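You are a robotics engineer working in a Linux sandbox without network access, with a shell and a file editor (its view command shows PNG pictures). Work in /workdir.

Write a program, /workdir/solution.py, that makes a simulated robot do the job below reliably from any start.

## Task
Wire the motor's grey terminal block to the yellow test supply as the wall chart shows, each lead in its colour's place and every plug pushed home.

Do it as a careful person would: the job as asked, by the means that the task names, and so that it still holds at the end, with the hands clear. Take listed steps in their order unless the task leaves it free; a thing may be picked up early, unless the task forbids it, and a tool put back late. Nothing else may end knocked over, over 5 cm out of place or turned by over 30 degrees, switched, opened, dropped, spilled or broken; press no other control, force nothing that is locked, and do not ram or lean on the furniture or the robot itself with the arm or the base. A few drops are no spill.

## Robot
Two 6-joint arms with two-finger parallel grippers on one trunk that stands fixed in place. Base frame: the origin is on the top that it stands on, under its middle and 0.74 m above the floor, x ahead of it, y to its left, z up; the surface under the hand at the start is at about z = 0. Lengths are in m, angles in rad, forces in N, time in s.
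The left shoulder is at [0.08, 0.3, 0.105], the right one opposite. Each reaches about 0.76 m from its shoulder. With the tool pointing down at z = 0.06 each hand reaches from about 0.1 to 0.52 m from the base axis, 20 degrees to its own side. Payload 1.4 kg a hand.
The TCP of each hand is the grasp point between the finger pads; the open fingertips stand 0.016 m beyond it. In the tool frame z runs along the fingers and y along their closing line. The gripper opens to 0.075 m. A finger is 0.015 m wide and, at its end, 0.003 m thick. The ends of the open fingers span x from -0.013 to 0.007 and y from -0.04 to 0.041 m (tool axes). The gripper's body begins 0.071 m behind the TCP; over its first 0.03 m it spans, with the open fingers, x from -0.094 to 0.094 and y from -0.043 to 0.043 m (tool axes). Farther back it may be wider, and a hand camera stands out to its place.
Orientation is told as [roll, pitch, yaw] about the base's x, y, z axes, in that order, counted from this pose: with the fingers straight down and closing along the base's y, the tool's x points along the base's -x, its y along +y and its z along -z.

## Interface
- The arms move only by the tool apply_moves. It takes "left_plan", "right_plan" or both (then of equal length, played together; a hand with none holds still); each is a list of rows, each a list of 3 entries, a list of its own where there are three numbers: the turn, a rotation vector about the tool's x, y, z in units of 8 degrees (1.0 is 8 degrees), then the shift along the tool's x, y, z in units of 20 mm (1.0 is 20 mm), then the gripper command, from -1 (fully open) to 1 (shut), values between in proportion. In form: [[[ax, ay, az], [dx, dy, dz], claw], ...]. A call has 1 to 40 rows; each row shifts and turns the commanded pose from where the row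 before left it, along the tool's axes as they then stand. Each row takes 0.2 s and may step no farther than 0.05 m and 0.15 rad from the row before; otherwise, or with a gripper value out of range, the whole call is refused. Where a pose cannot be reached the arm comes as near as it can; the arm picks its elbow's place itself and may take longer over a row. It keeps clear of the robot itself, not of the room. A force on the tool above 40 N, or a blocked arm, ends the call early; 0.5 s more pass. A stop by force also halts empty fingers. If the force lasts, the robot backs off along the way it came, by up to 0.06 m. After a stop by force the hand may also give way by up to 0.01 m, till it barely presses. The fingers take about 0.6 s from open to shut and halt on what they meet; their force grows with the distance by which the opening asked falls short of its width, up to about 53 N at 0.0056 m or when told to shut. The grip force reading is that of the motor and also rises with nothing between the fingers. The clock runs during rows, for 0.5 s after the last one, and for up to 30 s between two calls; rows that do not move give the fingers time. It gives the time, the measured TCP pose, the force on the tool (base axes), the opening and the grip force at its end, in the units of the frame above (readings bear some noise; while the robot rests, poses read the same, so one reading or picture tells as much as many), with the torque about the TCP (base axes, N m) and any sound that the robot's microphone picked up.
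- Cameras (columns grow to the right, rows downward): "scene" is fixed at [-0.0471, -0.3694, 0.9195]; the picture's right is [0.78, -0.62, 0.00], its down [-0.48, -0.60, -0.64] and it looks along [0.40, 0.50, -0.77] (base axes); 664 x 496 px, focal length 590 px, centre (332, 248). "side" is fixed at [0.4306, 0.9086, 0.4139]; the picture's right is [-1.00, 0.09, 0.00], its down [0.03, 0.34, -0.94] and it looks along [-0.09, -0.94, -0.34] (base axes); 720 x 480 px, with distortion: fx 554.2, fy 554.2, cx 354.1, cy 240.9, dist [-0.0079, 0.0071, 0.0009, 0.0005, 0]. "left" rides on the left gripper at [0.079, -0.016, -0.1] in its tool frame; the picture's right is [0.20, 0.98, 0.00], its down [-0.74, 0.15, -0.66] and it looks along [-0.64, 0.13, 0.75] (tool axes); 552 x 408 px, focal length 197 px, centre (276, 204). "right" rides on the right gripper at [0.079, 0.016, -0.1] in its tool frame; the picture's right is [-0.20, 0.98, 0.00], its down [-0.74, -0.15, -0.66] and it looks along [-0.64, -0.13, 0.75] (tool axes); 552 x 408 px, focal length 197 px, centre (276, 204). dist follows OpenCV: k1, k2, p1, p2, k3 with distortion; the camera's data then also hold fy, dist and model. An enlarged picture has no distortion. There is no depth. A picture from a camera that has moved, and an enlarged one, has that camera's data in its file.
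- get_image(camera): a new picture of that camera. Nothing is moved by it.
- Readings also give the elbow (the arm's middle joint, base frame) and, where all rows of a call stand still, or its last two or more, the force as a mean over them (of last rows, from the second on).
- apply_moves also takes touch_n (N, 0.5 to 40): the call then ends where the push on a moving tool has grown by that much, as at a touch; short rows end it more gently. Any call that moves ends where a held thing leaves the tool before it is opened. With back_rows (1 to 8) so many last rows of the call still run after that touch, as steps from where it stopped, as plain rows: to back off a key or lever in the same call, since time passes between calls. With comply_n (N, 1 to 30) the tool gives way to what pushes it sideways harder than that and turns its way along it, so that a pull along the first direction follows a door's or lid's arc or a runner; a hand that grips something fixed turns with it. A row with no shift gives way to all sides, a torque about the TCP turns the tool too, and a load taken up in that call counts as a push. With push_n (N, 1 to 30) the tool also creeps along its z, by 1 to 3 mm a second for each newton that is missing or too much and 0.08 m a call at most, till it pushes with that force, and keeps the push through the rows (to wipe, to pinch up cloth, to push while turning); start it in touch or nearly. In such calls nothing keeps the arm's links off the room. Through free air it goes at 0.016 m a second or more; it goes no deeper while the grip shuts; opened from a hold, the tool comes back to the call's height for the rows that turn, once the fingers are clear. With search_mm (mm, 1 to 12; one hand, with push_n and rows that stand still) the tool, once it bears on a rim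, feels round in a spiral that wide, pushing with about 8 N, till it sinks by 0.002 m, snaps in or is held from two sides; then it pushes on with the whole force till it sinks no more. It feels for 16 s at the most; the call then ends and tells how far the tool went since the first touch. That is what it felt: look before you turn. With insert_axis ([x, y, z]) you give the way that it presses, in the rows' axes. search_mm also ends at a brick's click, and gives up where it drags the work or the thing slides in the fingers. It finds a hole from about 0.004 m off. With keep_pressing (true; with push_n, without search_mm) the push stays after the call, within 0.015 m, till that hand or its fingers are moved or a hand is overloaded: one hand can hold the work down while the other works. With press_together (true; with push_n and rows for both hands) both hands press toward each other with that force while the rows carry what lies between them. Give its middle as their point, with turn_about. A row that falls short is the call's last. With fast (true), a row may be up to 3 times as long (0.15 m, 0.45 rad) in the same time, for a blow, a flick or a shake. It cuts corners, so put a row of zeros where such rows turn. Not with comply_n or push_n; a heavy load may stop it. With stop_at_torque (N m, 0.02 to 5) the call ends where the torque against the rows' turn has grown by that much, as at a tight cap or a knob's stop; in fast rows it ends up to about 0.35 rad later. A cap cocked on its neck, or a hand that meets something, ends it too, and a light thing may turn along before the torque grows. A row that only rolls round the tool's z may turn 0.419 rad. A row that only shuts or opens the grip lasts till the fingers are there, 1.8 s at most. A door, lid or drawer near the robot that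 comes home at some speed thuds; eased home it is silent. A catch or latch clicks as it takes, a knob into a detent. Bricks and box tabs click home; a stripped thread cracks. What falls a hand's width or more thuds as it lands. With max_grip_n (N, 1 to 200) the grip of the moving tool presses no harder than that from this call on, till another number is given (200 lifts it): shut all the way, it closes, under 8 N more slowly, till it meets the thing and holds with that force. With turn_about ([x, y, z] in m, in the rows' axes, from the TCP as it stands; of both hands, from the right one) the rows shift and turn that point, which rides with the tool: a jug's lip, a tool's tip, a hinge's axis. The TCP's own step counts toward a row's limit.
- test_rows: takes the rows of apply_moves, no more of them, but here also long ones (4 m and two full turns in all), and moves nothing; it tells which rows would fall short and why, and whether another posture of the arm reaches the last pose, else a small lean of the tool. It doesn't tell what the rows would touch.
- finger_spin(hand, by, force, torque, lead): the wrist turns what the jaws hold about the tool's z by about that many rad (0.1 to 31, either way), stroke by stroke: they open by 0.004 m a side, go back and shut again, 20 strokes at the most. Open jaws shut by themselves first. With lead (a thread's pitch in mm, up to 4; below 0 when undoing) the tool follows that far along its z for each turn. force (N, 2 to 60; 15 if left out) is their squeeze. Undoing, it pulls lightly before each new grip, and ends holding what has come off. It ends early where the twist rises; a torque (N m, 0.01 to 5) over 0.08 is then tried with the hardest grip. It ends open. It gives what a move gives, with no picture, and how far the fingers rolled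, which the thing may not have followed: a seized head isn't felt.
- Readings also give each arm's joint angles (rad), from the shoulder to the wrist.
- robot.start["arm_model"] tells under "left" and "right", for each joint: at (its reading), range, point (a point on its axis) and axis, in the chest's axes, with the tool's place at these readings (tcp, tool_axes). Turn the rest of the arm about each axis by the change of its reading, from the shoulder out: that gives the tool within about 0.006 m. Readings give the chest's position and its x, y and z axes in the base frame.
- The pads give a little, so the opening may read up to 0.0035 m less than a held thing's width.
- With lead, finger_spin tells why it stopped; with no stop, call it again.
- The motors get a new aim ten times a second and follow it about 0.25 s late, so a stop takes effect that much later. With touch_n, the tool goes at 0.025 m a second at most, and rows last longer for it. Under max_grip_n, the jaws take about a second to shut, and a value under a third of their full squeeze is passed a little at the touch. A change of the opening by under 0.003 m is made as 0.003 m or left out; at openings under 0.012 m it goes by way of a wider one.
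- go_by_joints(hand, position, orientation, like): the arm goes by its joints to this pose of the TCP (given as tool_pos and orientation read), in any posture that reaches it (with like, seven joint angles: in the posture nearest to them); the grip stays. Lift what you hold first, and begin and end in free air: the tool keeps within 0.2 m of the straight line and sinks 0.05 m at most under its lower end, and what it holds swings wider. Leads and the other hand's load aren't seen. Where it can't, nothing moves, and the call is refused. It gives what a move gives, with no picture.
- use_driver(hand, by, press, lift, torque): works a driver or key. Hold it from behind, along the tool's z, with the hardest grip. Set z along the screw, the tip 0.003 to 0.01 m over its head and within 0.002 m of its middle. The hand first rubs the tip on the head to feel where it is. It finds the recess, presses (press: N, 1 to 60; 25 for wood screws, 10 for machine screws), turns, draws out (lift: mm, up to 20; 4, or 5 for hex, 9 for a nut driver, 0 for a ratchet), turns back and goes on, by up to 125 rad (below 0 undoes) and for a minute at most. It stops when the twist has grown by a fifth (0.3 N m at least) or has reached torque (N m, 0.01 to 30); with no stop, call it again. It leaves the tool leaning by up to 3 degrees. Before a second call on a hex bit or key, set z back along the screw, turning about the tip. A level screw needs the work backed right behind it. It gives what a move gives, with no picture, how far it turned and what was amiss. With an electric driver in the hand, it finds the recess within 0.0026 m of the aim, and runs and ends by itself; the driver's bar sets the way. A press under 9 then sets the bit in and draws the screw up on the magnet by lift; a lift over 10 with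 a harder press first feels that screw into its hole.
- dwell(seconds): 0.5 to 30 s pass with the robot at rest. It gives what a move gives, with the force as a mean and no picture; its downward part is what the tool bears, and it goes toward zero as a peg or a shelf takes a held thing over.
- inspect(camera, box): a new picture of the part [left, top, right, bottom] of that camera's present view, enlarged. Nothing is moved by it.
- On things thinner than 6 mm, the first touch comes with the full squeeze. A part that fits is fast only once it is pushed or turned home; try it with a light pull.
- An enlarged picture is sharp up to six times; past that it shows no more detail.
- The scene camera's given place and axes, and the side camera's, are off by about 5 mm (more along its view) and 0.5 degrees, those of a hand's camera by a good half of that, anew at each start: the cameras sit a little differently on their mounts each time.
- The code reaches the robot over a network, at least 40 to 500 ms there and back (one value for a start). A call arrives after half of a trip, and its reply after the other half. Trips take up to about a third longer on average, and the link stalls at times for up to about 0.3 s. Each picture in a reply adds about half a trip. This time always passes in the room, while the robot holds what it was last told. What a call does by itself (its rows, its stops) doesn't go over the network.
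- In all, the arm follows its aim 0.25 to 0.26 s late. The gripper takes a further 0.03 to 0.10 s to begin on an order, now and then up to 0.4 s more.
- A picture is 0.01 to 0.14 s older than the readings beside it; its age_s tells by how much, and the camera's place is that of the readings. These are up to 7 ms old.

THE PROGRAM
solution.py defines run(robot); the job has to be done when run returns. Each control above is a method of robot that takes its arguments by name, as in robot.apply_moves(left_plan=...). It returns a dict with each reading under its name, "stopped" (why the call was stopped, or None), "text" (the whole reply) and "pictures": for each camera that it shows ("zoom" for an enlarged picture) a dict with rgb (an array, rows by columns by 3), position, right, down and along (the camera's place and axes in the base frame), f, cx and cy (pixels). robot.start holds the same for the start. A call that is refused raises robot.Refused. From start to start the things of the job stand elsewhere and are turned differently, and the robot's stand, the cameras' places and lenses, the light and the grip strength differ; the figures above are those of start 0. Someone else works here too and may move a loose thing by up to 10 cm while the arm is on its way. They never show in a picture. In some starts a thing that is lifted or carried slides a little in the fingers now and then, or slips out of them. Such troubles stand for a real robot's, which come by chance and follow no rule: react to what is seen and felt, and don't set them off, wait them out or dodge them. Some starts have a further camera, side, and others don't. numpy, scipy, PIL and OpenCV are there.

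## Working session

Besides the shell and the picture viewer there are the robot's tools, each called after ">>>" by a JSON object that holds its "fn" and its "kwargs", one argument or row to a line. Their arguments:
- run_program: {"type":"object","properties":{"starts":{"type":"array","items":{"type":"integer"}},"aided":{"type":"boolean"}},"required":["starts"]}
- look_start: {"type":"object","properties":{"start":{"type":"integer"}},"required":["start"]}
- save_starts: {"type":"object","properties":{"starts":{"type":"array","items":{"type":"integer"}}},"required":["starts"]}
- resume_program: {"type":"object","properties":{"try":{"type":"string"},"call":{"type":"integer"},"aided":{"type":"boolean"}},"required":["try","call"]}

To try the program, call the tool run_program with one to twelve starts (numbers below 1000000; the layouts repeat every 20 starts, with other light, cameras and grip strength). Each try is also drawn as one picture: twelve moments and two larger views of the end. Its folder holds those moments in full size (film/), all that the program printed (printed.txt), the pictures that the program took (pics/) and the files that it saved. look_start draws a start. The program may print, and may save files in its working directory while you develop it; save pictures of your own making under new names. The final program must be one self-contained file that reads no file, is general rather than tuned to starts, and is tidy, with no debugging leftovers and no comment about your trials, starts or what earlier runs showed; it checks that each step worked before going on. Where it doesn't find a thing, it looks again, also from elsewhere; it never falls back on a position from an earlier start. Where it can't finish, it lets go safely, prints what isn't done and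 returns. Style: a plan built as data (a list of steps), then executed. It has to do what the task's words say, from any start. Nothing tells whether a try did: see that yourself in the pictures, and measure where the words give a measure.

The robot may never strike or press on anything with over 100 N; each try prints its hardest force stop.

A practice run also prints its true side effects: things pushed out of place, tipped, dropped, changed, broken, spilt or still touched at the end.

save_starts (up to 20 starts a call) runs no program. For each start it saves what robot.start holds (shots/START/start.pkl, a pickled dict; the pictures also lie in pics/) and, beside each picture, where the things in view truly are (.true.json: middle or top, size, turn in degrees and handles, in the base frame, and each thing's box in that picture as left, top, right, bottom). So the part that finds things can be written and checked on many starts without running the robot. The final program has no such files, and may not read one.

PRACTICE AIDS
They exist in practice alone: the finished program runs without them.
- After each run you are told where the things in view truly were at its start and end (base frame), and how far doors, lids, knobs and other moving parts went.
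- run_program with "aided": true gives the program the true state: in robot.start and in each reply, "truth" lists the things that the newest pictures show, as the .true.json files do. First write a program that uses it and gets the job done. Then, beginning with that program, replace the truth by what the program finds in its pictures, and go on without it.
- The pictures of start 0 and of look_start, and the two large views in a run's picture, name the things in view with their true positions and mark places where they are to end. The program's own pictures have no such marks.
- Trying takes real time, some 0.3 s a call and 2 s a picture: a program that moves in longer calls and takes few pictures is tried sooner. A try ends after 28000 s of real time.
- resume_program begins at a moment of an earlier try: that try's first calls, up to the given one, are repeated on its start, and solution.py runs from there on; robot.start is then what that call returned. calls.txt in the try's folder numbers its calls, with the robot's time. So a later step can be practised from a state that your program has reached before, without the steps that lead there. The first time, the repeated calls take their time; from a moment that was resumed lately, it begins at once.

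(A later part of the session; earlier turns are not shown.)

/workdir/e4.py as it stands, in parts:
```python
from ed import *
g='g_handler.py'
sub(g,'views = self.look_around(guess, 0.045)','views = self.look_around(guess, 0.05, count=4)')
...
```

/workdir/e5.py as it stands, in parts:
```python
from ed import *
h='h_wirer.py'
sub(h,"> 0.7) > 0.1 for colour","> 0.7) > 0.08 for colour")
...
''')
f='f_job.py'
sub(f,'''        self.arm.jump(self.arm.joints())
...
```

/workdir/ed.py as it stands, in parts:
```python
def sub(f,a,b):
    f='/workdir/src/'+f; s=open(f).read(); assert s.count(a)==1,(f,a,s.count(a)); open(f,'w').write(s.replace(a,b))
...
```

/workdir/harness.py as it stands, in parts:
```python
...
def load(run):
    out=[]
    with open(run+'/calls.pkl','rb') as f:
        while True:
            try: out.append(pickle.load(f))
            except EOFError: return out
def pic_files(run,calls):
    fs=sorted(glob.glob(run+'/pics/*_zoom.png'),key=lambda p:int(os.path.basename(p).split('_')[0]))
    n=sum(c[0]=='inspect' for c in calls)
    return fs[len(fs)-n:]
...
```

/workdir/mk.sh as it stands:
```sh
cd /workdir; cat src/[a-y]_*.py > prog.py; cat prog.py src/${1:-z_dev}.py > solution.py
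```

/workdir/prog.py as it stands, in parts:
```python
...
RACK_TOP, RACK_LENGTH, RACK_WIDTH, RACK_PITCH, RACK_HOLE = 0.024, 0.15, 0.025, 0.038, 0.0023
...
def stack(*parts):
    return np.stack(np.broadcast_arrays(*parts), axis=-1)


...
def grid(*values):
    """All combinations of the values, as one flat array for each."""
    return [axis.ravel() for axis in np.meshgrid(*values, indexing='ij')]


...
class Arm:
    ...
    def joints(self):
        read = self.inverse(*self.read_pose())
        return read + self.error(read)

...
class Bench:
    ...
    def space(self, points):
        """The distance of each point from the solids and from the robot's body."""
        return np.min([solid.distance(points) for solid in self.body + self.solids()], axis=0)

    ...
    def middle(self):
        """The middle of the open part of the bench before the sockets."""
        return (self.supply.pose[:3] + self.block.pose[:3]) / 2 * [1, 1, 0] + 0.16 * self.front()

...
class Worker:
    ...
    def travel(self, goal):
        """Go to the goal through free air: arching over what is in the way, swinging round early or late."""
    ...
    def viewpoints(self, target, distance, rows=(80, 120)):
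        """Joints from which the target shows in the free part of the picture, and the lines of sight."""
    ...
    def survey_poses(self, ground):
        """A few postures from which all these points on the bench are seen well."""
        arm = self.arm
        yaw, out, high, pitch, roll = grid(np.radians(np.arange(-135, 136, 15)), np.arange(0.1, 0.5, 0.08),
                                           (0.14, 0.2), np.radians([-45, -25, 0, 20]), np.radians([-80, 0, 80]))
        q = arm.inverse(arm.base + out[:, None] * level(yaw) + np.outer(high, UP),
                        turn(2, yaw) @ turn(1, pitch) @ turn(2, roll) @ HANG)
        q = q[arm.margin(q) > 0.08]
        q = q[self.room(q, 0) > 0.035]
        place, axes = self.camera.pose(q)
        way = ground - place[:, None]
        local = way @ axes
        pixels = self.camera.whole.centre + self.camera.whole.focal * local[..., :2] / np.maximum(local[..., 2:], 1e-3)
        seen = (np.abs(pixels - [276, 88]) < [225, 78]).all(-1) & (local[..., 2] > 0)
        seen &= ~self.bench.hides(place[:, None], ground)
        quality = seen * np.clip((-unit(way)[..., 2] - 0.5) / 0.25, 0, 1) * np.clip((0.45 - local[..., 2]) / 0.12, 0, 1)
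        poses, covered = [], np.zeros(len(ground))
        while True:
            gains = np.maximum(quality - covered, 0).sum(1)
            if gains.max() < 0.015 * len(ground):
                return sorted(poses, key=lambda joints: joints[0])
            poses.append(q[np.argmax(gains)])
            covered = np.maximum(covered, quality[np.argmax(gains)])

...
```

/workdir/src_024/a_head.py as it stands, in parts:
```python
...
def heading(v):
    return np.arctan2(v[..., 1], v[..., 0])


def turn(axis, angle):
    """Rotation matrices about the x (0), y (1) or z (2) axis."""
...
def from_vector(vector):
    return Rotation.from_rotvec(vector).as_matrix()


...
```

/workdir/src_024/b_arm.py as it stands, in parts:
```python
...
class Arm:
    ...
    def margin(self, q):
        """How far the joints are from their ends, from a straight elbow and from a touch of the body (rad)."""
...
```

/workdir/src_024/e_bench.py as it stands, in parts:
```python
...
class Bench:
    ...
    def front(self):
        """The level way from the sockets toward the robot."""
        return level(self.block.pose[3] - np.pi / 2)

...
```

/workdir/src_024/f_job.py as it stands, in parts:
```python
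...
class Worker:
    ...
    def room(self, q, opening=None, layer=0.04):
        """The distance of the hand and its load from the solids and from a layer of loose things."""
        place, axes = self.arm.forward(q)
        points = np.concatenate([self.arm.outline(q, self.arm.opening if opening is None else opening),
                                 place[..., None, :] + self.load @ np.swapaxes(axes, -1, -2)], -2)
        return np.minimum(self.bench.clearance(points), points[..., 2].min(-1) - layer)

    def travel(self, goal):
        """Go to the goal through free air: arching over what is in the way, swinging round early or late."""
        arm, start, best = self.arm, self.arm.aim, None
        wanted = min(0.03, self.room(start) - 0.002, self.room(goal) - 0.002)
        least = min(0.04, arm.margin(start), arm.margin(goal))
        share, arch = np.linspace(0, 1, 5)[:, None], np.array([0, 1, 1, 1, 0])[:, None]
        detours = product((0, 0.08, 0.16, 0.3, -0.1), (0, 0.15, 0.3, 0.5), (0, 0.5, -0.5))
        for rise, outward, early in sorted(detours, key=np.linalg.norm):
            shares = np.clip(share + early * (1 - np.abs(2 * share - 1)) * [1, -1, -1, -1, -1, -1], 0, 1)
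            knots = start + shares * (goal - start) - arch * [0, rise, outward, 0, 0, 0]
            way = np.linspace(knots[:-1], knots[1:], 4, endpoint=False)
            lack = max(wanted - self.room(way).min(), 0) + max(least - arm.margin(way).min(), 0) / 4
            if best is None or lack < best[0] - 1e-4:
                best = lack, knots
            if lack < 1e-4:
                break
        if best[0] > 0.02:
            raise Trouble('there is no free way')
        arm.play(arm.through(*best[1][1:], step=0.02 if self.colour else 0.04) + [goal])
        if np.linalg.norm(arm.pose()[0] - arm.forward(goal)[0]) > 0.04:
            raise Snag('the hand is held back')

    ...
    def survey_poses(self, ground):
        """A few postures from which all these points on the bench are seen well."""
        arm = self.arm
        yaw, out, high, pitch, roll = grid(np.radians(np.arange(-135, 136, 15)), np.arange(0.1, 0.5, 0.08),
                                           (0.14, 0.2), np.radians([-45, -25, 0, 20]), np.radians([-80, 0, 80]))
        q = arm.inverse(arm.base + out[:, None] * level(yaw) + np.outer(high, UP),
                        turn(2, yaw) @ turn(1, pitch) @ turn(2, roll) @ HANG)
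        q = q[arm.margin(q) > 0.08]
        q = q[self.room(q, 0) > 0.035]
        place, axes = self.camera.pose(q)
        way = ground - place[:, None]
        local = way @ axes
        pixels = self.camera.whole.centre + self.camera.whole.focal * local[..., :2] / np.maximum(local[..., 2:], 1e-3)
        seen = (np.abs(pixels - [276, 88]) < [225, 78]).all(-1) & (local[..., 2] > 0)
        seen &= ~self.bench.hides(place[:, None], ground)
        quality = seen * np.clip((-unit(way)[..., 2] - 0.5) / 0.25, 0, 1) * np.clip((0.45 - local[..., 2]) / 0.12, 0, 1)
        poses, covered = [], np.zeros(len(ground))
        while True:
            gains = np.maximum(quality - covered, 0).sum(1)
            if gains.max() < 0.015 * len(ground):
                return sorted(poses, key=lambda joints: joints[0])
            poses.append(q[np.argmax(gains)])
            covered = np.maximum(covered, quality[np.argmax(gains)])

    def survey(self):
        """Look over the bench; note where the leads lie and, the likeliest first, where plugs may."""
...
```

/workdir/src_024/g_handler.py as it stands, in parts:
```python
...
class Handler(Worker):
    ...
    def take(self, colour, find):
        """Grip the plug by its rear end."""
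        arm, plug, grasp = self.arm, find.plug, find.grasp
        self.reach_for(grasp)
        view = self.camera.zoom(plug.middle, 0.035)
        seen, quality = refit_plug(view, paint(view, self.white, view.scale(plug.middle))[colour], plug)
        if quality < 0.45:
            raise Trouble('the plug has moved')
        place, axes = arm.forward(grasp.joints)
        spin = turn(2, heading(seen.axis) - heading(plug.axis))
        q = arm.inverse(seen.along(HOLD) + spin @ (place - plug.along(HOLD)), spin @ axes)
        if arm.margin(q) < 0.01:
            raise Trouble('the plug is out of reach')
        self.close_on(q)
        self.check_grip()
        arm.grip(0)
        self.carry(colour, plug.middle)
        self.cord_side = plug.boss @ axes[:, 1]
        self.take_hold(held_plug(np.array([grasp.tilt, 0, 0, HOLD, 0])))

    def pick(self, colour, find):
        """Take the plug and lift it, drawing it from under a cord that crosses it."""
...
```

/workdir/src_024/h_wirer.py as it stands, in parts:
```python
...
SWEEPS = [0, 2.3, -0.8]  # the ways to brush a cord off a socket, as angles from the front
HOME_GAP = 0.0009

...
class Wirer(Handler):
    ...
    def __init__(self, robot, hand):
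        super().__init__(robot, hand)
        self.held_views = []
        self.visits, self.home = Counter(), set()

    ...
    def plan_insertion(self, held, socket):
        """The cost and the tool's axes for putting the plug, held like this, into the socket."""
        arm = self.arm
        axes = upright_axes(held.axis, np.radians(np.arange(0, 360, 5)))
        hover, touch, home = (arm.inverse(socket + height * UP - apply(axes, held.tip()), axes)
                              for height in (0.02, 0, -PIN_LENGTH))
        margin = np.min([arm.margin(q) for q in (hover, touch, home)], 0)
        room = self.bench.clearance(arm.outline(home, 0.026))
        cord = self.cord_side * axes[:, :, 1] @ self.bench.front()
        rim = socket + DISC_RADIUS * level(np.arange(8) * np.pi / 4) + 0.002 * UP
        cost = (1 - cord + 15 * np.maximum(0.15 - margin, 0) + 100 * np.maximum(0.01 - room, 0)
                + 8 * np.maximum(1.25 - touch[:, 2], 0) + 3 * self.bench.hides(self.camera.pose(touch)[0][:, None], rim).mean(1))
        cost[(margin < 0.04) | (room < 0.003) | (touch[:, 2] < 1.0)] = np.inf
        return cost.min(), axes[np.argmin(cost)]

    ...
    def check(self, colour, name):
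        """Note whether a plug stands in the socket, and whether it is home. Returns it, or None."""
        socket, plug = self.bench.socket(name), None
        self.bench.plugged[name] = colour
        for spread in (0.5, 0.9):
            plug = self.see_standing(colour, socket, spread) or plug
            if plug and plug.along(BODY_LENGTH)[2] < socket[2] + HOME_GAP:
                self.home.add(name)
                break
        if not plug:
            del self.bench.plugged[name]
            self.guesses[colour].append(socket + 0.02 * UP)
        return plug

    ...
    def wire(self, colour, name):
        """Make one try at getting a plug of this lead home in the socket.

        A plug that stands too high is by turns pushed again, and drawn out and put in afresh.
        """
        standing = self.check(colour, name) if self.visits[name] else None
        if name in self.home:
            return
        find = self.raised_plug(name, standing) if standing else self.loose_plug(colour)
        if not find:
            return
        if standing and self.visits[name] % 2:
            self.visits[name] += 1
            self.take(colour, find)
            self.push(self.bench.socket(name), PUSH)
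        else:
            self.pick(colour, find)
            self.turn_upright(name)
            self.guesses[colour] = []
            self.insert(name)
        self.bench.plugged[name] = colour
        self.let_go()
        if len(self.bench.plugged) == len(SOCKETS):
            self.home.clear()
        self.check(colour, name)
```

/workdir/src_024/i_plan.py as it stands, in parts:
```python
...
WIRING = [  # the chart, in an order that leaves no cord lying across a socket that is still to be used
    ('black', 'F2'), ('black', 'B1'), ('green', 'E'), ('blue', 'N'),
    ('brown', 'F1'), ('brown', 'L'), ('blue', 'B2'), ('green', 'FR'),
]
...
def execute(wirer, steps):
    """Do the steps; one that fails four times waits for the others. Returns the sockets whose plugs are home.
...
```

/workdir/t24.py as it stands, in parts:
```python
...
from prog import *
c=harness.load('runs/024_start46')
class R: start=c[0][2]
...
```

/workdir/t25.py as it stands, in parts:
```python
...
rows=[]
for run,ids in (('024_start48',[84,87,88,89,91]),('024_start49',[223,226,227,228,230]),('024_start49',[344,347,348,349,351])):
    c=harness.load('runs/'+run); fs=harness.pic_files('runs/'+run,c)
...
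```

View /workdir/v/a.png

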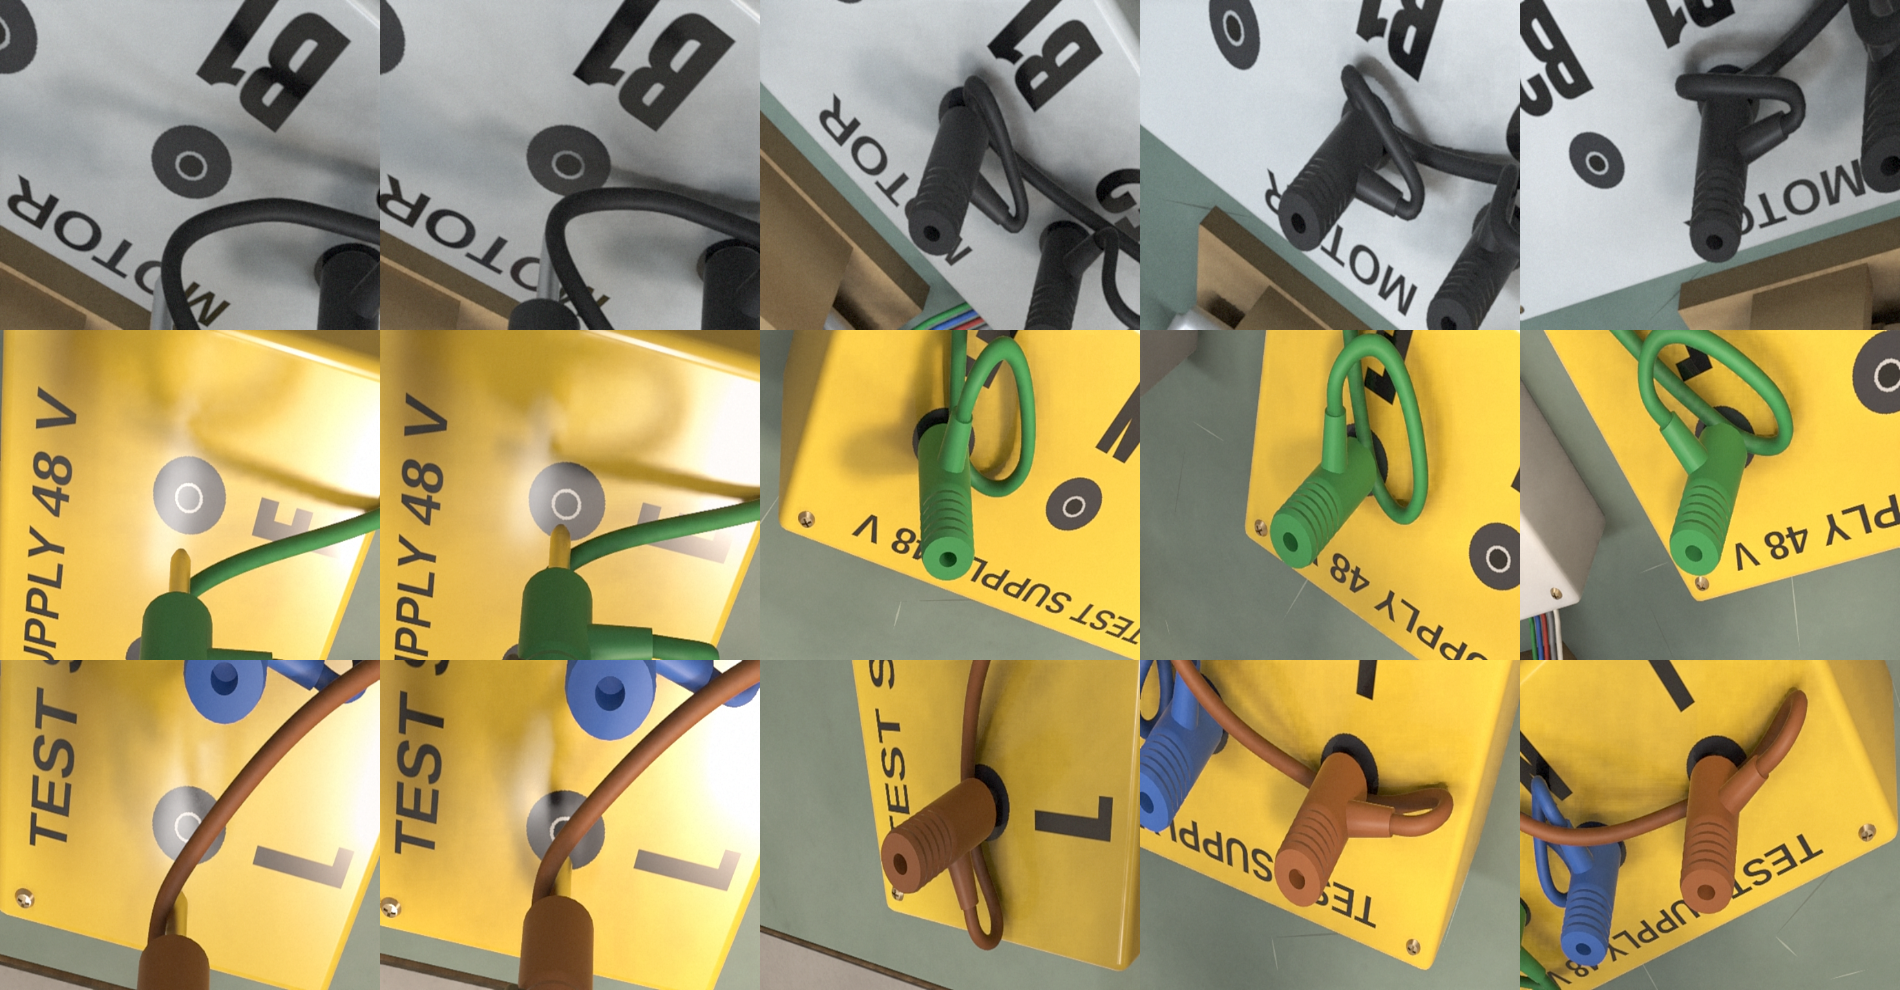

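```bash
cd /workdir; cat > e6.py <<'E'
from ed import *
sub('g_handler.py',"spin = turn(2, heading(seen.axis) - heading(plug.axis))","spin = from_vector(np.cross(plug.axis, seen.axis))")
sub('f_job.py',"""            way = np.linspace(knots[:-1], knots[1:], 4, endpoint=False)
            lack = max(wanted - self.room(way).min(), 0) + max(least - arm.margin(way).min(), 0) / 4
""","""            way = np.linspace(knots[:-1], knots[1:], 16, endpoint=False)
            lack = max(wanted - self.room(way[::4]).min(), 0) + max(least - arm.margin(way).min(), 0) / 3
""")
sub('f_job.py',"np.radians(np.arange(-135, 136, 15)), np.arange(0.1, 0.5, 0.08),","arm.side * np.radians(np.arange(-90, 136, 15)), np.arange(0.1, 0.5, 0.08),")
sub('h_wirer.py',"self.visits, self.home = Counter(), set()","self.visits, self.home, self.once_home = Counter(), set(), set()\n        self.cord_way = None")
sub('h_wirer.py',"cord = self.cord_side * axes[:, :, 1] @ self.bench.front()","cord = self.cord_side * axes[:, :, 1] @ self.cord_way")
sub('h_wirer.py',"""                self.home.add(name)
""","""                self.home.add(name)
                self.once_home.add(name)
""")
sub('h_wirer.py',"""        A plug that stands too high is by turns pushed again, and drawn out and put in afresh.
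""","""        A plug that has slid up is pushed again. One that never went home stands on a cord, so it is
        drawn out and put in afresh, with its own cord turned another way.
""")
sub('h_wirer.py',"""        if standing and self.visits[name] % 2:
            self.visits[name] += 1
""","""        if standing and name in self.once_home:
            self.once_home.remove(name)
""")
sub('h_wirer.py',"""        else:
            self.pick(colour, find)
""","""        else:
            self.once_home.discard(name)
            self.cord_way = turn(2, CORD_WAYS[self.visits[name] % len(CORD_WAYS)]) @ self.bench.front()
            self.pick(colour, find)
""")
sub('h_wirer.py',"HOME_GAP = 0.0009","CORD_WAYS = [0, 0, 1.2, -1.2]  # the ways to turn a plug's cord, visit by visit, likewise\nHOME_GAP = 0.0009")
E
python3 e6.py; bash mk.sh; grep -n "def from_vector" -A6 src/a_head.py; cat src/z_res.py res_cfg.py cov.py; cat src/e_bench.py | sed -n 1,133p
```

```text
77:def from_vector(vector):
78-    return Rotation.from_rotvec(vector).as_matrix()
79-
80-
81-def to_vector(matrix):
82-    return Rotation.from_matrix(matrix).as_rotvec()
83-
import sys,pickle; sys.path.insert(0,'/workdir')
import harness
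exec(open('/workdir/res_cfg.py').read())
def run(robot):
    robot=harness.Logged(robot); harness.trace(globals(),robot)
    try:
        robot.start=harness.load('/workdir/runs/'+RUN)[0][2]
        S=pickle.load(open('/workdir/runs/'+RUN+'/state.pkl','rb'))
        w=Wirer(robot,'left'); asked=w.arm.aim-w.arm.error(w.arm.aim-w.arm.error(w.arm.aim))
        w.arm.errors=S['err']; w.camera.errors=S['cam']; w.white=S['white']; w.arm.aim=asked+w.arm.error(asked); w.arm.opening=0.026
        w.bench.supply.pose,w.bench.block.pose=S['rows'][:2]
        for p in S['rows'][2:]:
            r=Row(4,RACK_PITCH,RACK_TOP,RACK_HOLE); r.pose=p; r.proven=True; w.bench.racks.append(r)
        w.guesses={c:[] for c in COLOURS}
        dev(w)
    except Exception:
        import traceback; robot.say(traceback.format_exc())
    robot.say('END',robot.wall,harness.time.time()-robot.t0,harness.time.process_time())
RUN='022_start40'
def dev(w):
    for c,n in WIRING[:4]: w.bench.plugged[n]=c; w.visits[n]=1; w.home.add(n)
    w.survey()
    for c,n in (('black','B2'),('black','F1'),('brown','L'),('green','FR')): w.check(c,n)
    w.guesses={c:[] for c in COLOURS}
    w.home.remove('N'); globals()['TRIES']=6
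    execute(w,WIRING[:4])
"""cord over socket detection on the hover views"""
import sys,re
from fits import *
from tilts import calib
out=[]
for run in sys.argv[1:]:
    R=Run('runs/'+run); L=open('runs/'+run+'/dev.txt').read().split('\n'); rows,err,cam=calib('runs/'+run)
    F={f[1][-1][0]:f for f in R.fits if f[0]=='fit_socket'}
    # white from block views
    class Rb: start=R.calls[0][2]
    arm=Arm(Rb,'left'); arm.errors=err; C=Camera(arm); C.errors=cam; b=Bench(arm); b.supply.pose,b.block.pose=rows[:2]
    def view(no):
        v=R.view(no); axes=v.axes@C.nominal[1].T; rd=arm.inverse(v.place-axes@C.nominal[0],axes); return v.moved(*C.pose(rd+arm.error(rd)))
    white=b.white([view(k) for k in range(3,14)])
    pickle.dump(dict(rows=rows,err=err,cam=cam,white=white),open('runs/%s/state.pkl'%run,'wb'))
    last=None; cur=None
    for l in L:
        m=re.match(r'\[(\d+) t\d+ p(\d+)\] +(.*)',l)
        if not m: continue
        s=m[3]
        if s.startswith('> wire'): col=s[8:-1]
        if s.startswith(('> insert','> sweep')): cur=dict(run=run,col=col,pecks=0,no=None,ok=False); out.append(cur)
        if s.startswith('fit_socket') and cur and cur['pecks']==0: cur['no']=int(m[2])-1; cur['f']=F[cur['no']]; cur['v']=R.view(*cur['f'][1][-1]); cur['white']=white
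        if s.startswith('> peck'): cur['pecks']+=1
        if s.startswith('DONE'): cur['ok']=True
pickle.dump([c for c in out if c['no']],open('cov.pkl','wb'))
ims=[label(c['v'].rgb[30:378,100:450].copy(),'%s %s %d%s q%.2f'%(c['run'][-2:],c['col'],c['pecks'],'+' if c['ok'] else '-',c['f'][3])) for c in out if c['no']]
print(len(ims)); tile(ims,10,scale=.52)
# ---------------------------------------------------------------------------- the bench

class Row:
    """Evenly spaced sockets or holes, counted from the left. The pose is x, y, z and heading."""

    def __init__(self, count, pitch, top, radius):
        self.count, self.pitch, self.top, self.radius = count, pitch, top, radius
        self.pose, self.proven = None, False

    def points(self, pose=None):
        pose = self.pose if pose is None else pose
        return pose[:3] + np.outer(self.pitch * (np.arange(self.count) - (self.count - 1) / 2), level(pose[3]))

    def solid(self, length, before, behind):
        """The box around the row: so long, and reaching so far to the robot and away from it."""
        middle = self.pose[:3] + level(self.pose[3] + np.pi / 2) * (behind - before) / 2
        return Solid(middle, self.pose[3], length, before + behind, self.pose[2])


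class Solid:
    """An upright box that stands on the bench."""

    def __init__(self, middle, angle, length, width, top):
        self.middle, self.axes = np.r_[middle[:2], top / 2], turn(2, angle)
        self.half = np.array([length, width, top]) / 2

    def distance(self, points):
        beyond = np.abs((points - self.middle) @ self.axes) - self.half
        return np.linalg.norm(np.maximum(beyond, 0), axis=-1) + np.minimum(beyond.max(-1), 0)

    def hides(self, eye, points):
        """Whether the box lies between the eye and each of the points."""
        start, way = (eye - self.middle) @ self.axes, (points - eye) @ self.axes + 1e-9
        near, far = (-self.half - start) / way, (self.half - start) / way
        enter, leave = np.minimum(near, far).max(-1), np.maximum(near, far).min(-1)
        return (enter < leave) & (enter < 1) & (leave > 0)


class Bench:
    """What stands fixed around the arm."""

    def __init__(self, arm):
        self.supply = Row(3, SOCKET_PITCH, SUPPLY_TOP, DISC_RADIUS)
        self.block = Row(5, SOCKET_PITCH, BLOCK_TOP, DISC_RADIUS)
        self.racks = []
        self.plugged = {}
        self.body = [Solid(arm.base, 0, 0.08, 0.08, 0.16), Solid(np.array([-0.2, 0]), 0, 0.49, 0.09, 0.5)]
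        self.other_arm = Solid(arm.base * [1, -1, 1], 0, 0.2, 0.2, 0.45)

    def rows(self):
        return [row for row in (self.supply, self.block, *self.racks) if row.pose is not None]

    def socket(self, name):
        return np.vstack([self.supply.points(), self.block.points()])[SOCKETS.index(name)]

    def white(self, views):
        """The tint that the grey block's top has in these views."""
        top = self.block.points()[:, None] + 0.013 * level(np.arange(8) * np.pi / 4)
        values = np.concatenate([sample(tints(view.rgb), view.project(top), np.nan) for view in views]).reshape(-1, 3)
        return np.median(values[values[:, 2] < np.log(235), :2], axis=0)

    def boxes(self):
        """The idle arm, the supply, the block, the motor, the wall and the rear of the next workplace."""
        solids = [self.other_arm]
        if self.supply.pose is not None:
            solids.append(self.supply.solid(0.147, 0.045, 0.04))
        if self.block.pose is not None:
            middle, angle = self.block.pose[:3], self.block.pose[3]
            ahead = level(angle + np.pi / 2)
            solids += [self.block.solid(0.23, 0.045, 0.04),
                       Solid(middle + 0.15 * ahead, angle, 0.2, 0.16, 0.135),
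                       Solid(middle + 0.37 * ahead, angle, 2.0, 0.2, 1.0),
                       Solid(middle + 0.17 * ahead + 0.54 * level(angle), angle, 0.6, 0.2, 0.3)]
        return solids

    def solids(self):
        plugs = [Solid(self.socket(name), 0, 0.018, 0.018, self.socket(name)[2] + BODY_LENGTH)
                 for name in self.plugged]
        racks = [rack.solid(RACK_LENGTH, RACK_WIDTH / 2, RACK_WIDTH / 2) for rack in self.racks]
        return self.boxes() + racks + plugs

    def clearance(self, points):
        """The least distance of each set of points from the solids."""
        return np.min([solid.distance(points).min(-1) for solid in self.solids()], axis=0)

    def space(self, points):
        """The distance of each point from the solids and from the robot's body."""
        return np.min([solid.distance(points) for solid in self.body + self.solids()], axis=0)

    def front(self):
        """The level way from the sockets toward the robot."""
        return level(self.block.pose[3] - np.pi / 2)

    def middle(self):
        """The middle of the open part of the bench before the sockets."""
        return (self.supply.pose[:3] + self.block.pose[:3]) / 2 * [1, 1, 0] + 0.16 * self.front()

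    def on_bench(self, points):
        """Which of the points lie in that open part."""
        local = (points - self.middle()) @ turn(2, heading(self.front()))
        return (np.abs(local[..., :2]) < [0.24, 0.4]).all(-1) & np.all(
            [solid.distance(points) > 0 for solid in self.body + self.boxes()], 0)

    def hides(self, eye, points):
        return np.any([solid.hides(eye, points) for solid in self.body + self.solids()], 0)

    def shows(self, view, points):
        """Which of the points lie in the view's picture with no fixed thing before them."""
        pixels = view.project(points)
        inside = ((pixels > 0) & (pixels < np.array(view.rgb.shape[1::-1]) - 1)).all(-1)
        return inside & ~np.any([solid.hides(view.place, points) for solid in self.body + self.boxes()], 0)


def fit_rack(views, masks, guess):
    """The pose of the rack that the wood masks show near the guess, and how well it fits."""
    along, across = np.linspace(-0.06, 0.06, 7), np.array([-0.006, 0.006])
    edge = np.r_[[(x, side * RACK_WIDTH / 2, 0) for x in along for side in (-1, 1)],
                 [(side * RACK_LENGTH / 2, y, 0) for y in across for side in (-1, 1, -1, 1)]]
    ways = np.trunc(edge / [RACK_LENGTH / 2, RACK_WIDTH / 2, 1] * 1.001)

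    def score(x):
        inner, outer = (stack(x[:, 0], x[:, 1], RACK_TOP)[:, None] + (edge + step * ways) @ turn(2, -x[:, 2])
                        for step in (-0.004, 0.004))
        steps = np.array([sample(mask, view.project(inner), np.nan) - np.minimum(*(
            sample(mask, view.project(outer * [1, 1, level]), np.nan) for level in (0, 1)))
            for view, mask in zip(views, masks)])
        return (np.nansum(steps, 0) / np.maximum(np.isfinite(steps).sum(0), 1)).mean(-1)

    angle, shift = grid(np.radians(np.arange(0, 180, 6)), np.arange(-0.07, 0.071, 0.01))
    best, quality = search(score, np.c_[guess[:2] + shift[:, None] * level(angle)[:, :2], angle], [0.005, 0.005, 0.05])
    return np.r_[best[:2], RACK_TOP, best[2]], quality
```

```bash
cd /workdir; python3 cov.py 024_start46 024_start47 024_start48 024_start49 024_start45 >/dev/null 2>&1; cat > t26.py <<'E'
import harness, pickle, numpy as np, sys, time, re
import prog
from prog import *
src=open('prog.py').read()
def make(run,G):
    c=harness.load('runs/'+run); S=pickle.load(open('runs/'+run+'/state.pkl','rb'))
    class R:
        start=c[0][2]
        def dwell(s,**k): return c[0][2]
        def go_by_joints(s,**k): return c[0][2]
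    w=G['Wirer'](R(),'left'); w.arm.errors=S['err']; w.camera.errors=S['cam']; w.arm.opening=0
    w.bench.supply.pose,w.bench.block.pose=S['rows'][:2]
    for p in S['rows'][2:]:
        r=G['Row'](4,RACK_PITCH,RACK_TOP,RACK_HOLE); r.pose=p; r.proven=True; w.bench.racks.append(r)
    return w,c
for name,s in (('new',src),('old',src.replace('arange(-90, 136, 15)','arange(-135, 136, 15)'))):
    G={}; exec(s.replace("return sorted(poses, key","self.cov=covered; return sorted(poses, key"),G)
    for run in ('024_start47','024_start48','024_start45','024_start46'):
        w,c=make(run,G); b=w.bench
        ground = b.middle() + stack(*grid(np.arange(-0.22, 0.22, 0.025), np.arange(-0.38, 0.36, 0.025)), 0.005)
        ground=ground[b.space(ground)>0.01]
        t=w.survey_poses(ground); main=ground[:,0]>0.06
        print(name,run,len(t),'yaws',np.round([q[0] for q in t],1),'cov %.3f'%w.cov.mean(),'bad',(w.cov<0.2).sum(),'bad main',(w.cov[main]<0.2).sum(),len(ground))
w,c=make('024_start46',vars(prog))
for n in (648,649,814):
    w.arm.reply=c[n][2]; q0=w.arm.joints()
    for tgt in ([0.23,0.7,0],[0.3,0.4,0],[0.2,0.15,0]):
        w.arm.aim=q0; qs,_=w.viewpoints(np.array(tgt),0.2); got=[]
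        def play(path,**k): got.append(np.array(path)); raise KeyError
        w.arm.play=play; t0=time.time()
        try: w.travel(qs[len(qs)//2])
        except KeyError: print(n,'m0 %.3f'%w.arm.margin(q0),'min %.3f'%w.arm.margin(got[0]).min(),len(got[0]),'%.2fs'%(time.time()-t0))
        except Trouble as e: print(n,e)
E
python3 t26.py
```

```text
new 024_start47 9 yaws [-1.4 -1.4 -1.3 -0.9 -0.9 -0.7  0.3  0.6  1.9] cov 0.988 bad 0 bad main 0 376
new 024_start48 9 yaws [-1.4 -1.2 -1.1 -0.8 -0.7 -0.3  0.   0.   1.3] cov 0.970 bad 9 bad main 5 407
new 024_start45 10 yaws [-1.7 -1.5 -0.8 -0.7 -0.5 -0.5  0.8  1.1  1.3  1.8] cov 0.989 bad 1 bad main 0 410
new 024_start46 9 yaws [-1.1 -1.  -0.1  0.   0.7  1.   1.   1.   1.7] cov 0.980 bad 0 bad main 0 422
old 024_start47 9 yaws [-1.4 -1.4 -1.3 -0.9 -0.9 -0.7  0.3  0.6  1.9] cov 0.988 bad 0 bad main 0 376
old 024_start48 9 yaws [-1.4 -1.2 -1.1 -0.8 -0.7 -0.3  0.   0.   1.3] cov 0.970 bad 9 bad main 5 407
old 024_start45 10 yaws [-1.7 -1.5 -0.8 -0.7 -0.5 -0.5  0.8  1.1  1.3  1.8] cov 0.989 bad 1 bad main 0 410
old 024_start46 9 yaws [-2.4 -1.1 -0.1  0.   0.7  1.   1.   1.   1.7] cov 0.980 bad 0 bad main 0 422
648 m0 0.164 min 0.049 36 0.06s
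648 m0 0.164 min 0.063 23 0.02s
648 m0 0.164 min 0.159 17 0.02s
649 m0 0.012 min 0.049 35 0.05s
649 m0 0.012 min 0.054 26 0.05s
649 m0 0.012 min 0.067 15 0.02s
814 m0 -0.020 min 0.017 35 0.05s
814 m0 -0.020 min 0.022 26 0.05s
814 m0 -0.020 min 0.038 15 0.02s
```

```bash
cd /workdir; sed -n '290,297p' runs/024_start48/calls.txt | cut -c1-120; sed -n '1255,1262p' runs/024_start49/calls.txt | cut -c1-120; cat > res_cfg.py <<'E'
RUN='024_start48'
def dev(w):
    for c,n in WIRING[:2]: w.bench.plugged[n]=c; w.visits[n]=1
    w.home.add('F2'); w.once_home.add('F2'); w.arm.opening=0
    w.survey()
    globals()['TRIES']=6
    execute(w,WIRING[:2])
E
bash mk.sh z_res
```

```text
290 400.0 s apply_moves
291 400.1 s inspect
292 403.4 s apply_moves
293 403.5 s inspect
294 404.9 s apply_moves
295 408.1 s apply_moves
296 408.2 s inspect
297 410.8 s apply_moves
1255 1587.2 s apply_moves
1256 1587.2 s inspect
1257 1590.5 s apply_moves
1258 1590.5 s inspect
1259 1591.8 s apply_moves
1260 1594.2 s apply_moves
1261 1594.2 s inspect
1262 1596.7 s apply_moves
```

>>> {"fn": "resume_program", "kwargs": {
  "try": "024_start48",
  "call": 292
}}

```text
start 48: the program ran to its end; ended at 1195 s after 649 calls; force stops 0; side effects: none; picture: runs/025_start48/film.png
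truly, at the start (base frame, m): black lead middle [0.186, 0.211, 0.01]; black plug middle [0.202, 0.392, 0.007], turned 102.0 degrees; black plug middle [0.188, 0.004, 0.005], turned -172.0 degrees; green lead middle [0.203, 0.217, 0.011]; green plug middle [0.231, 0.396, 0.007], turned 169.0 degrees; green plug middle [0.236, 0.007, 0.007], turned 130.0 degrees; brown lead middle [0.266, 0.06, 0.012]; brown plug middle [0.241, 0.255, 0.006], turned -94.0 degrees; brown plug middle [0.222, -0.036, 0.007], turned -85.0 degrees; blue lead middle [0.243, 0.076, 0.009]; blue plug middle [0.151, 0.268, 0.007], turned -62.0 degrees; inlet filter middle [0.415, -0.25, 0.014], turned -90.0 degrees; valve diaphragm middle [0.35, -0.275, 0.007], turned 90.0 degrees; valve plunger middle [0.337, -0.21, 0.019], turned 90.0 degrees; valve diaphragm middle [0.29, -0.275, 0.007], turned 90.0 degrees; valve diaphragm middle [0.23, -0.275, 0.007], turned 90.0 degrees
truly, at the end (base frame, m): black lead middle [0.404, 0.115, 0.06]; black plug middle [0.419, 0.032, 0.049], turned 34.0 degrees; black plug middle [0.41, 0.071, 0.047], turned -168.0 degrees; green lead middle [0.311, 0.232, 0.006]; green plug middle [0.419, 0.381, 0.006], turned 143.0 degrees; green plug middle [0.235, 0.03, 0.007], turned 98.0 degrees; brown lead middle [0.265, 0.059, 0.012]; brown plug middle [0.242, 0.254, 0.007], turned -93.0 degrees; brown plug middle [0.219, -0.036, 0.007], turned -88.0 degrees; blue lead middle [0.244, 0.076, 0.009]; blue plug middle [0.151, 0.268, 0.007], turned -62.0 degrees; valve diaphragm middle [0.23, -0.275, 0.007], turned 90.0 degrees; valve diaphragm middle [0.35, -0.275, 0.007], turned 90.0 degrees; inlet filter middle [0.415, -0.25, 0.014], turned -90.0 degrees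; valve leaflet middle [0.594, -0.435, 0.133], turned -90.0 degrees
```

```bash
cd /workdir; python3 summ.py 025_start48 | cut -c1-600; grep -E "> wire|> pick|close_on|pop|snap|fit_standing|covered|> sweep|> peck|TROUBLE|> pivot|fit_held" runs/025_start48/dev.txt | sed -e 's/  */ /g' | cut -c1-170 | head -90
```

```text
== 025_start48
 S
[31 t438 p18] black B1: CHECK(2.6 0.69)(2.5 0.68) RAISED PICK@41(420,30,57 c0.07 o0.026 t15) w12.0 POP 16 INS@54 14 14 17 * DONE CHECK(3.0 0.70)(2.9 0.70)
[104 t529 p36] black F2: CHECK(-0.4 0.72) B1: CHECK(2.8 0.70)(2.8 0.70) RAISED PICK@119(419,30,58 c0.07 o0.026 t15) w11.8 POP 16 INS@136 17 17 17 * 17 * DONE CHECK(2.7 0.70)(2.4 0.69)
[195 t639 p59] black F2: CHECK(-0.1 0.72) B1: CHECK(2.6 0.70)(2.3 0.69) RAISED PICK@210(420,30,57 c0.10 o0.026 t15) w12.2 POP 18 INS@229 15 16 COVERED SWEEP 16 16 COVERED SWEEP 15 15 COVERED SWEEP 14 15 15 * DONE CHECK(3.0 0.69)(2.9 0.68)
[336 t818 p93] black F2: CHECK(-0.4 0.70) B1: CHECK(2.9 0.69)(2.8 0.68) RAISED PICK@351(419,30,58 c0.07 o0.026 t15) w12.2 POP 16? INS@366 17 16 17 * DONE CHECK(2.4 0.69)(2.5 0.69)
[417 t918 p113] black F2: CHECK(-0.6 0.71) B1: CHECK(2.2 0.69)(2.5 0.70) RAISED PICK@432(420,30,57 c0.07 o0.026 t15) w12.0 POP 13 INS@448 18 18 18 * DONE CHECK(3.0 0.70)(2.6 0.68)
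[502 t1021 p133] black F2: CHECK(-0.4 0.72) B1: CHECK(2.9 0.71)(2.9 0.69) RAISED PICK@517(419,30,58 c0.07 o0.026 t15) w12.0 POP 17 INS@535 17 17 17 * 16 * 17 * 13 *~ DONE CHECK(2.6 0.69)(2.3 0.69)
[643 t1185 p162] black F2: CHECK(-0.2 0.70) END t1195
[31 t438 p18] > wire (black B1)
[36 t448 p20] fit_standing ((V18 V19) (. .) [0.4186 0.0302 0.0393]) -> (Plug([420. 30. 57.] ax[-0. -0. -1.] boss[0. 1. 0.]) 0.69) GAP 2.6 0.69
[41 t455 p22] fit_standing ((V20 V21) (. .) [0.4186 0.0302 0.0393]) -> (Plug([420. 30. 57.] ax[-0. -0. -1.] boss[0. 1. 0.]) 0.6778) GAP 2.5 0.68
[41 t455 p22] > pick (black Find(Plug([420. 30. 57.] ax[-0. -0. -1.] boss[0. 1. 0.]) Grasp(c0.07 o0.026 t15)))
[51 t469 p23] close_on ([-0.6492 0.6374 1.158 1.1358 0.1571 0.6326]) -> 0.012 
[53 t472 p23] ! apply_moves ['heard: pop']
[54 t472 p24] fit_held ((V23) (.) .) -> (Held(a16.0 rear[-5. 0.6 8.7] tip[ 8.5 -0.4 55.8]) 0.5052) 
[58 t478 p25] fit_held ((V24) (.) .) -> (Held(a13.9 rear[-3.3 0.4 6.9] tip[ 8.5 0. 54.4]) 0.5168) 
[62 t483 p27] fit_held ((V24 V26) (. .) .) -> (Held(a14.0 rear[-3.4 0.5 7. ] tip[ 8.5 0. 54.5]) 0.5154) 
[64 t483 p29] covered ([0.4181 0.0315 0.0393] (brown blue black green)) -> False 
[68 t487 p30] fit_held ((V24 V26 V29) (. . .) .) -> (Held(a16.8 rear[-5.2 0.8 8.8] tip[ 9. -0.1 55.7]) 0.538) 
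[68 t487 p30] > peck ([0.4181 0.0315 0.0393] 0.0033 [0. 0. 0.])
[84 t503 p32] ! apply_moves ['heard: snap']
[99 t522 p34] fit_standing ((V32 V33) (. .) [0.4186 0.0302 0.0393]) -> (Plug([419. 30. 58.] ax[-0. -0. -1.] boss[0. 1. 0.]) 0.698) GAP 3.0 0.70
[104 t529 p36] fit_standing ((V34 V35) (. .) [0.4186 0.0302 0.0393]) -> (Plug([419. 30. 58.] ax[-0. -0. -1.] boss[-0.5 -0.9 0. ]) 0.6973) GAP 2.9 0.70
[104 t529 p36] > wire (black F2)
[109 t536 p38] fit_standing ((V36 V37) (. .) [0.4187 0.0722 0.0393]) -> (Plug([419. 72. 54.] ax[-0. -0. -1.] boss[-0.5 0.9 0. ]) 0.7204) GAP -0.4 0.72
[109 t536 p38] > wire (black B1)
[114 t543 p40] fit_standing ((V38 V39) (. .) [0.4186 0.0302 0.0393]) -> (Plug([419. 30. 58.] ax[-0. -0. -1.] boss[0. 1. 0.]) 0.6974) GAP 2.8 0.70
[119 t550 p42] fit_standing ((V40 V41) (. .) [0.4186 0.0302 0.0393]) -> (Plug([419. 30. 58.] ax[-0. -0. -1.] boss[-0.5 -0.9 0. ]) 0.6978) GAP 2.8 0.70
[119 t550 p42] > pick (black Find(Plug([419. 30. 58.] ax[-0. -0. -1.] boss[-0.5 -0.9 0. ]) Grasp(c0.07 o0.026 t15)))
[133 t569 p43] close_on ([-0.6472 0.6163 1.1942 1.0713 0.0319 0.1194]) -> 0.0118 
[135 t571 p43] ! apply_moves ['heard: pop']
[136 t571 p44] fit_held ((V43) (.) .) -> (Held(a15.7 rear[-1.8 0.6 7.1] tip[11.5 0.8 54.3]) 0.5032) 
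[139 t576 p45] fit_held ((V44) (.) .) -> (Held(a17.0 rear[-3.5 0.7 8.9] tip[10.9 1.1 55.8]) 0.5093) 
[142 t579 p47] fit_held ((V44 V46) (. .) .) -> (Held(a17.0 rear[-3.7 0.7 9.2] tip[10.6 1.1 56.1]) 0.5065) 
[144 t579 p49] covered ([0.4181 0.0307 0.0393] (brown blue black green)) -> False 
[147 t582 p50] fit_held ((V44 V46 V49) (. . .) .) -> (Held(a17.3 rear[-3.9 0.7 9.4] tip[10.6 0.9 56.2]) 0.5201) 
[147 t582 p50] > peck ([0.4181 0.0307 0.0393] 0.0033 [0. 0. 0.])
[162 t598 p53] fit_held ((V52) (.) .) -> (Held(a16.7 rear[-3.2 0.7 8.6] tip[10.9 0.6 55.5]) 0.5563) 
[162 t598 p53] > peck ([0.4181 0.0307 0.0393] 0.003642 [0.0002 0.0007 0. ])
[175 t611 p55] ! apply_moves ['heard: snap']
[190 t631 p57] fit_standing ((V55 V56) (. .) [0.4186 0.0302 0.0393]) -> (Plug([420. 30. 58.] ax[-0. -0. -1.] boss[0. 1. 0.]) 0.6995) GAP 2.7 0.70
[195 t639 p59] fit_standing ((V57 V58) (. .) [0.4186 0.0302 0.0393]) -> (Plug([420. 30. 57.] ax[-0. -0. -1.] boss[-0.5 -0.9 0. ]) 0.685) GAP 2.4 0.69
[195 t639 p59] > wire (black F2)
[200 t645 p61] fit_standing ((V59 V60) (. .) [0.4187 0.0722 0.0393]) -> (Plug([419. 72. 55.] ax[-0. -0. -1.] boss[-0.5 0.9 0. ]) 0.7247) GAP -0.1 0.72
[200 t645 p61] > wire (black B1)
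[205 t652 p63] fit_standing ((V61 V62) (. .) [0.4186 0.0302 0.0393]) -> (Plug([420. 30. 57.] ax[-0. -0. -1.] boss[0. 1. 0.]) 0.6981) GAP 2.6 0.70
[210 t660 p65] fit_standing ((V63 V64) (. .) [0.4186 0.0302 0.0393]) -> (Plug([420. 30. 57.] ax[-0. -0. -1.] boss[-1. 0.3 0. ]) 0.6911) GAP 2.3 0.69
[210 t660 p65] > pick (black Find(Plug([420. 30. 57.] ax[-0. -0. -1.] boss[-1. 0.3 0. ]) Grasp(c0.10 o0.026 t15)))
[226 t681 p66] close_on ([-0.6363 0.6682 1.1054 1.2101 -0.2097 -0.9178]) -> 0.0122 
[228 t683 p66] ! apply_moves ['heard: pop']
[229 t683 p67] fit_held ((V66) (.) .) -> (Held(a17.7 rear[-3.9 0.1 9.8] tip[11. 1.3 56.4]) 0.5113) 
[234 t692 p68] fit_held ((V67) (.) .) -> (Held(a15.1 rear[-2.7 0.7 8.3] tip[10.1 0.2 55.7]) 0.5911) 
[240 t700 p70] fit_held ((V67 V69) (. .) .) -> (Held(a15.5 rear[-2.7 0.6 8.3] tip[10.5 0.4 55.5]) 0.5592) 
[242 t700 p72] covered ([0.4178 0.031 0.0393] (brown blue black green)) -> True 
[242 t700 p72] > sweep ([0.4178 0.031 0.0393] 2.3)
[259 t726 p73] fit_held ((V72) (.) .) -> (Held(a15.9 rear[-2.4 0.8 8. ] tip[11. 0.2 55.2]) 0.586) 
[263 t731 p75] fit_held ((V72 V74) (. .) .) -> (Held(a15.5 rear[-2.5 0.6 8.1] tip[10.6 0.6 55.3]) 0.5529) 
[265 t731 p77] covered ([0.4189 0.032 0.0393] (brown blue black green)) -> True 
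[265 t731 p77] > sweep ([0.4189 0.032 0.0393] -0.8)
[277 t748 p78] fit_held ((V77) (.) .) -> (Held(a15.2 rear[-2.5 0.6 8.1] tip[10.3 0.6 55.4]) 0.6432) 
[280 t751 p80] fit_held ((V77 V79) (. .) .) -> (Held(a15.2 rear[-2.5 0.6 8.2] tip[10.3 0.6 55.5]) 0.6282) 
[282 t751 p82] covered ([0.4175 0.031 0.0393] (brown blue black green)) -> True 
[282 t751 p82] > sweep ([0.4175 0.031 0.0393] 0)
[295 t769 p83] fit_held ((V82) (.) .) -> (Held(a14.4 rear[-1.8 0.6 7.4] tip[10.4 0.4 54.9]) 0.6457) 
[298 t772 p85] fit_held ((V82 V84) (. .) .) -> (Held(a14.8 rear[-2.3 0.5 8. ] tip[10.3 0.6 55.4]) 0.6023) 
[304 t777 p87] fit_held ((V82 V84 V86) (. . .) .) -> (Held(a15.1 rear[-2.3 0.6 8. ] tip[10.4 0.8 55.3]) 0.5917) 
[304 t777 p87] > peck ([0.4175 0.0305 0.0393] 0.0033 [0. 0. 0.])
[316 t790 p89] ! apply_moves ['heard: snap']
[331 t811 p91] fit_standing ((V89 V90) (. .) [0.4186 0.0302 0.0393]) -> (Plug([420. 30. 58.] ax[-0. -0. -1.] boss[0. 1. 0.]) 0.6947) GAP 3.0 0.69
[336 t818 p93] fit_standing ((V91 V92) (. .) [0.4186 0.0302 0.0393]) -> (Plug([419. 30. 58.] ax[-0. -0. -1.] boss[0. 1. 0.]) 0.6773) GAP 2.9 0.68
[336 t818 p93] > wire (black F2)
[341 t825 p95] fit_standing ((V93 V94) (. .) [0.4187 0.0722 0.0393]) -> (Plug([419. 72. 54.] ax[-0. -0. -1.] boss[-0.5 0.9 0. ]) 0.704) GAP -0.4 0.70
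[341 t825 p95] > wire (black B1)
[346 t832 p97] fit_standing ((V95 V96) (. .) [0.4186 0.0302 0.0393]) -> (Plug([420. 30. 58.] ax[-0. -0. -1.] boss[0. 1. 0.]) 0.695) GAP 2.9 0.69
[351 t839 p99] fit_standing ((V97 V98) (. .) [0.4186 0.0302 0.0393]) -> (Plug([419. 30. 58.] ax[-0. -0. -1.] boss[0. 1. 0.]) 0.6789) GAP 2.8 0.68
[351 t839 p99] > pick (black Find(Plug([419. 30. 58.] ax[-0. -0. -1.] boss[0. 1. 0.]) Grasp(c0.07 o0.026 t15)))
[363 t857 p100] close_on ([-0.6511 0.6386 1.1549 1.1381 0.1575 0.6345]) -> 0.0122 
[365 t859 p100] ! apply_moves ['heard: pop']
[366 t859 p101] fit_held ((V100) (.) .) -> (Held(a16.1 rear[-5.7 0.4 7.5] tip[ 7.9 1. 54.6]) 0.4928) 
[369 t864 p102] fit_held ((V101) (.) .) -> (Held(a16.7 rear[-6.3 0.7 8.2] tip[ 7.8 1. 55.1]) 0.5491) 
[372 t867 p104] fit_held ((V101 V103) (. .) .) -> (Held(a16.5 rear[-6.2 0.7 8. ] tip[ 7.8 0.9 55. ]) 0.542) 
[374 t867 p106] covered ([0.4175 0.0305 0.0393] (brown blue black green)) -> False 
[378 t872 p107] fit_held ((V101 V103 V106) (. . .) .) -> (Held(a16.8 rear[-6.5 0.7 8.3] tip[ 7.7 0.9 55.3]) 0.5448) 
[378 t872 p107] > peck ([0.4175 0.0305 0.0393] 0.0033 [0. 0. 0.])
[397 t891 p109] ! apply_moves ['heard: snap']
[412 t911 p111] fit_standing ((V109 V110) (. .) [0.4186 0.0302 0.0393]) -> (Plug([420. 30. 57.] ax[-0. -0. -1.] boss[0. 1. 0.]) 0.6893) GAP 2.4 0.69
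[417 t918 p113] fit_standing ((V111 V112) (. .) [0.4186 0.0302 0.0393]) -> (Plug([420. 30. 57.] ax[-0. -0. -1.] boss[0. 1. 0.]) 0.6914) GAP 2.5 0.69
[417 t918 p113] > wire (black F2)
[422 t924 p115] fit_standing ((V113 V114) (. .) [0.4187 0.0722 0.0393]) -> (Plug([419. 72. 54.] ax[-0. -0. -1.] boss[-0.5 -0.9 0. ]) 0.7117) GAP -0.6 0.71
[422 t924 p115] > wire (black B1)
[427 t932 p117] fit_standing ((V115 V116) (. .) [0.4186 0.0302 0.0393]) -> (Plug([420. 30. 57.] ax[-0. -0. -1.] boss[0. 1. 0.]) 0.6917) GAP 2.2 0.69
[432 t939 p119] fit_standing ((V117 V118) (. .) [0.4186 0.0302 0.0393]) -> (Plug([420. 30. 57.] ax[-0. -0. -1.] boss[0. 1. 0.]) 0.6968) GAP 2.5 0.70
[432 t939 p119] > pick (black Find(Plug([420. 30. 57.] ax[-0. -0. -1.] boss[0. 1. 0.]) Grasp(c0.07 o0.026 t15)))
[445 t956 p120] close_on ([-0.6501 0.6408 1.1526 1.1381 0.1573 0.6335]) -> 0.012 
[447 t958 p120] ! apply_moves ['heard: pop']
[448 t958 p121] fit_held ((V120) (.) .) -> (Held(a13.0 rear[-1.4 0.5 5.9] tip[ 9.7 -0.8 53.6]) 0.522) 
[452 t964 p122] fit_held ((V121) (.) .) -> (Held(a17.8 rear[-3.9 0.7 8.4] tip[11.1 1.1 55. ]) 0.5689) 
[455 t967 p124] fit_held ((V121 V123) (. .) .) -> (Held(a18.1 rear[-4.3 0.7 8.8] tip[11. 1.1 55.4]) 0.5386) 
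```

```bash
cd /workdir; cat > t25.py <<'E'
import harness, cv2, numpy as np, sys
def sheet(run,rows,size=(300,240),gamma=0.6):
    c=harness.load('runs/'+run); fs=harness.pic_files('runs/'+run,c)
    def one(i):
        im=cv2.resize(cv2.imread(fs[i]),size); im=(255*(im/255.)**gamma).astype(np.uint8); cv2.putText(im,str(i),(4,18),0,0.6,(0,0,255),2); return im
    cv2.imwrite('v/a.png',np.vstack([np.hstack([one(i) for i in ids]) for ids in rows]))
if __name__=='__main__': sheet(sys.argv[1],eval(sys.argv[2]))
E
python3 t25.py 025_start48 "[[22,23,24,31,32,35],[42,43,44,54,55,58],[65,66,67,88,89,92],[99,100,101,108,109,112],[119,120,121,128,129,132]]"
```

```text
(no output)
```

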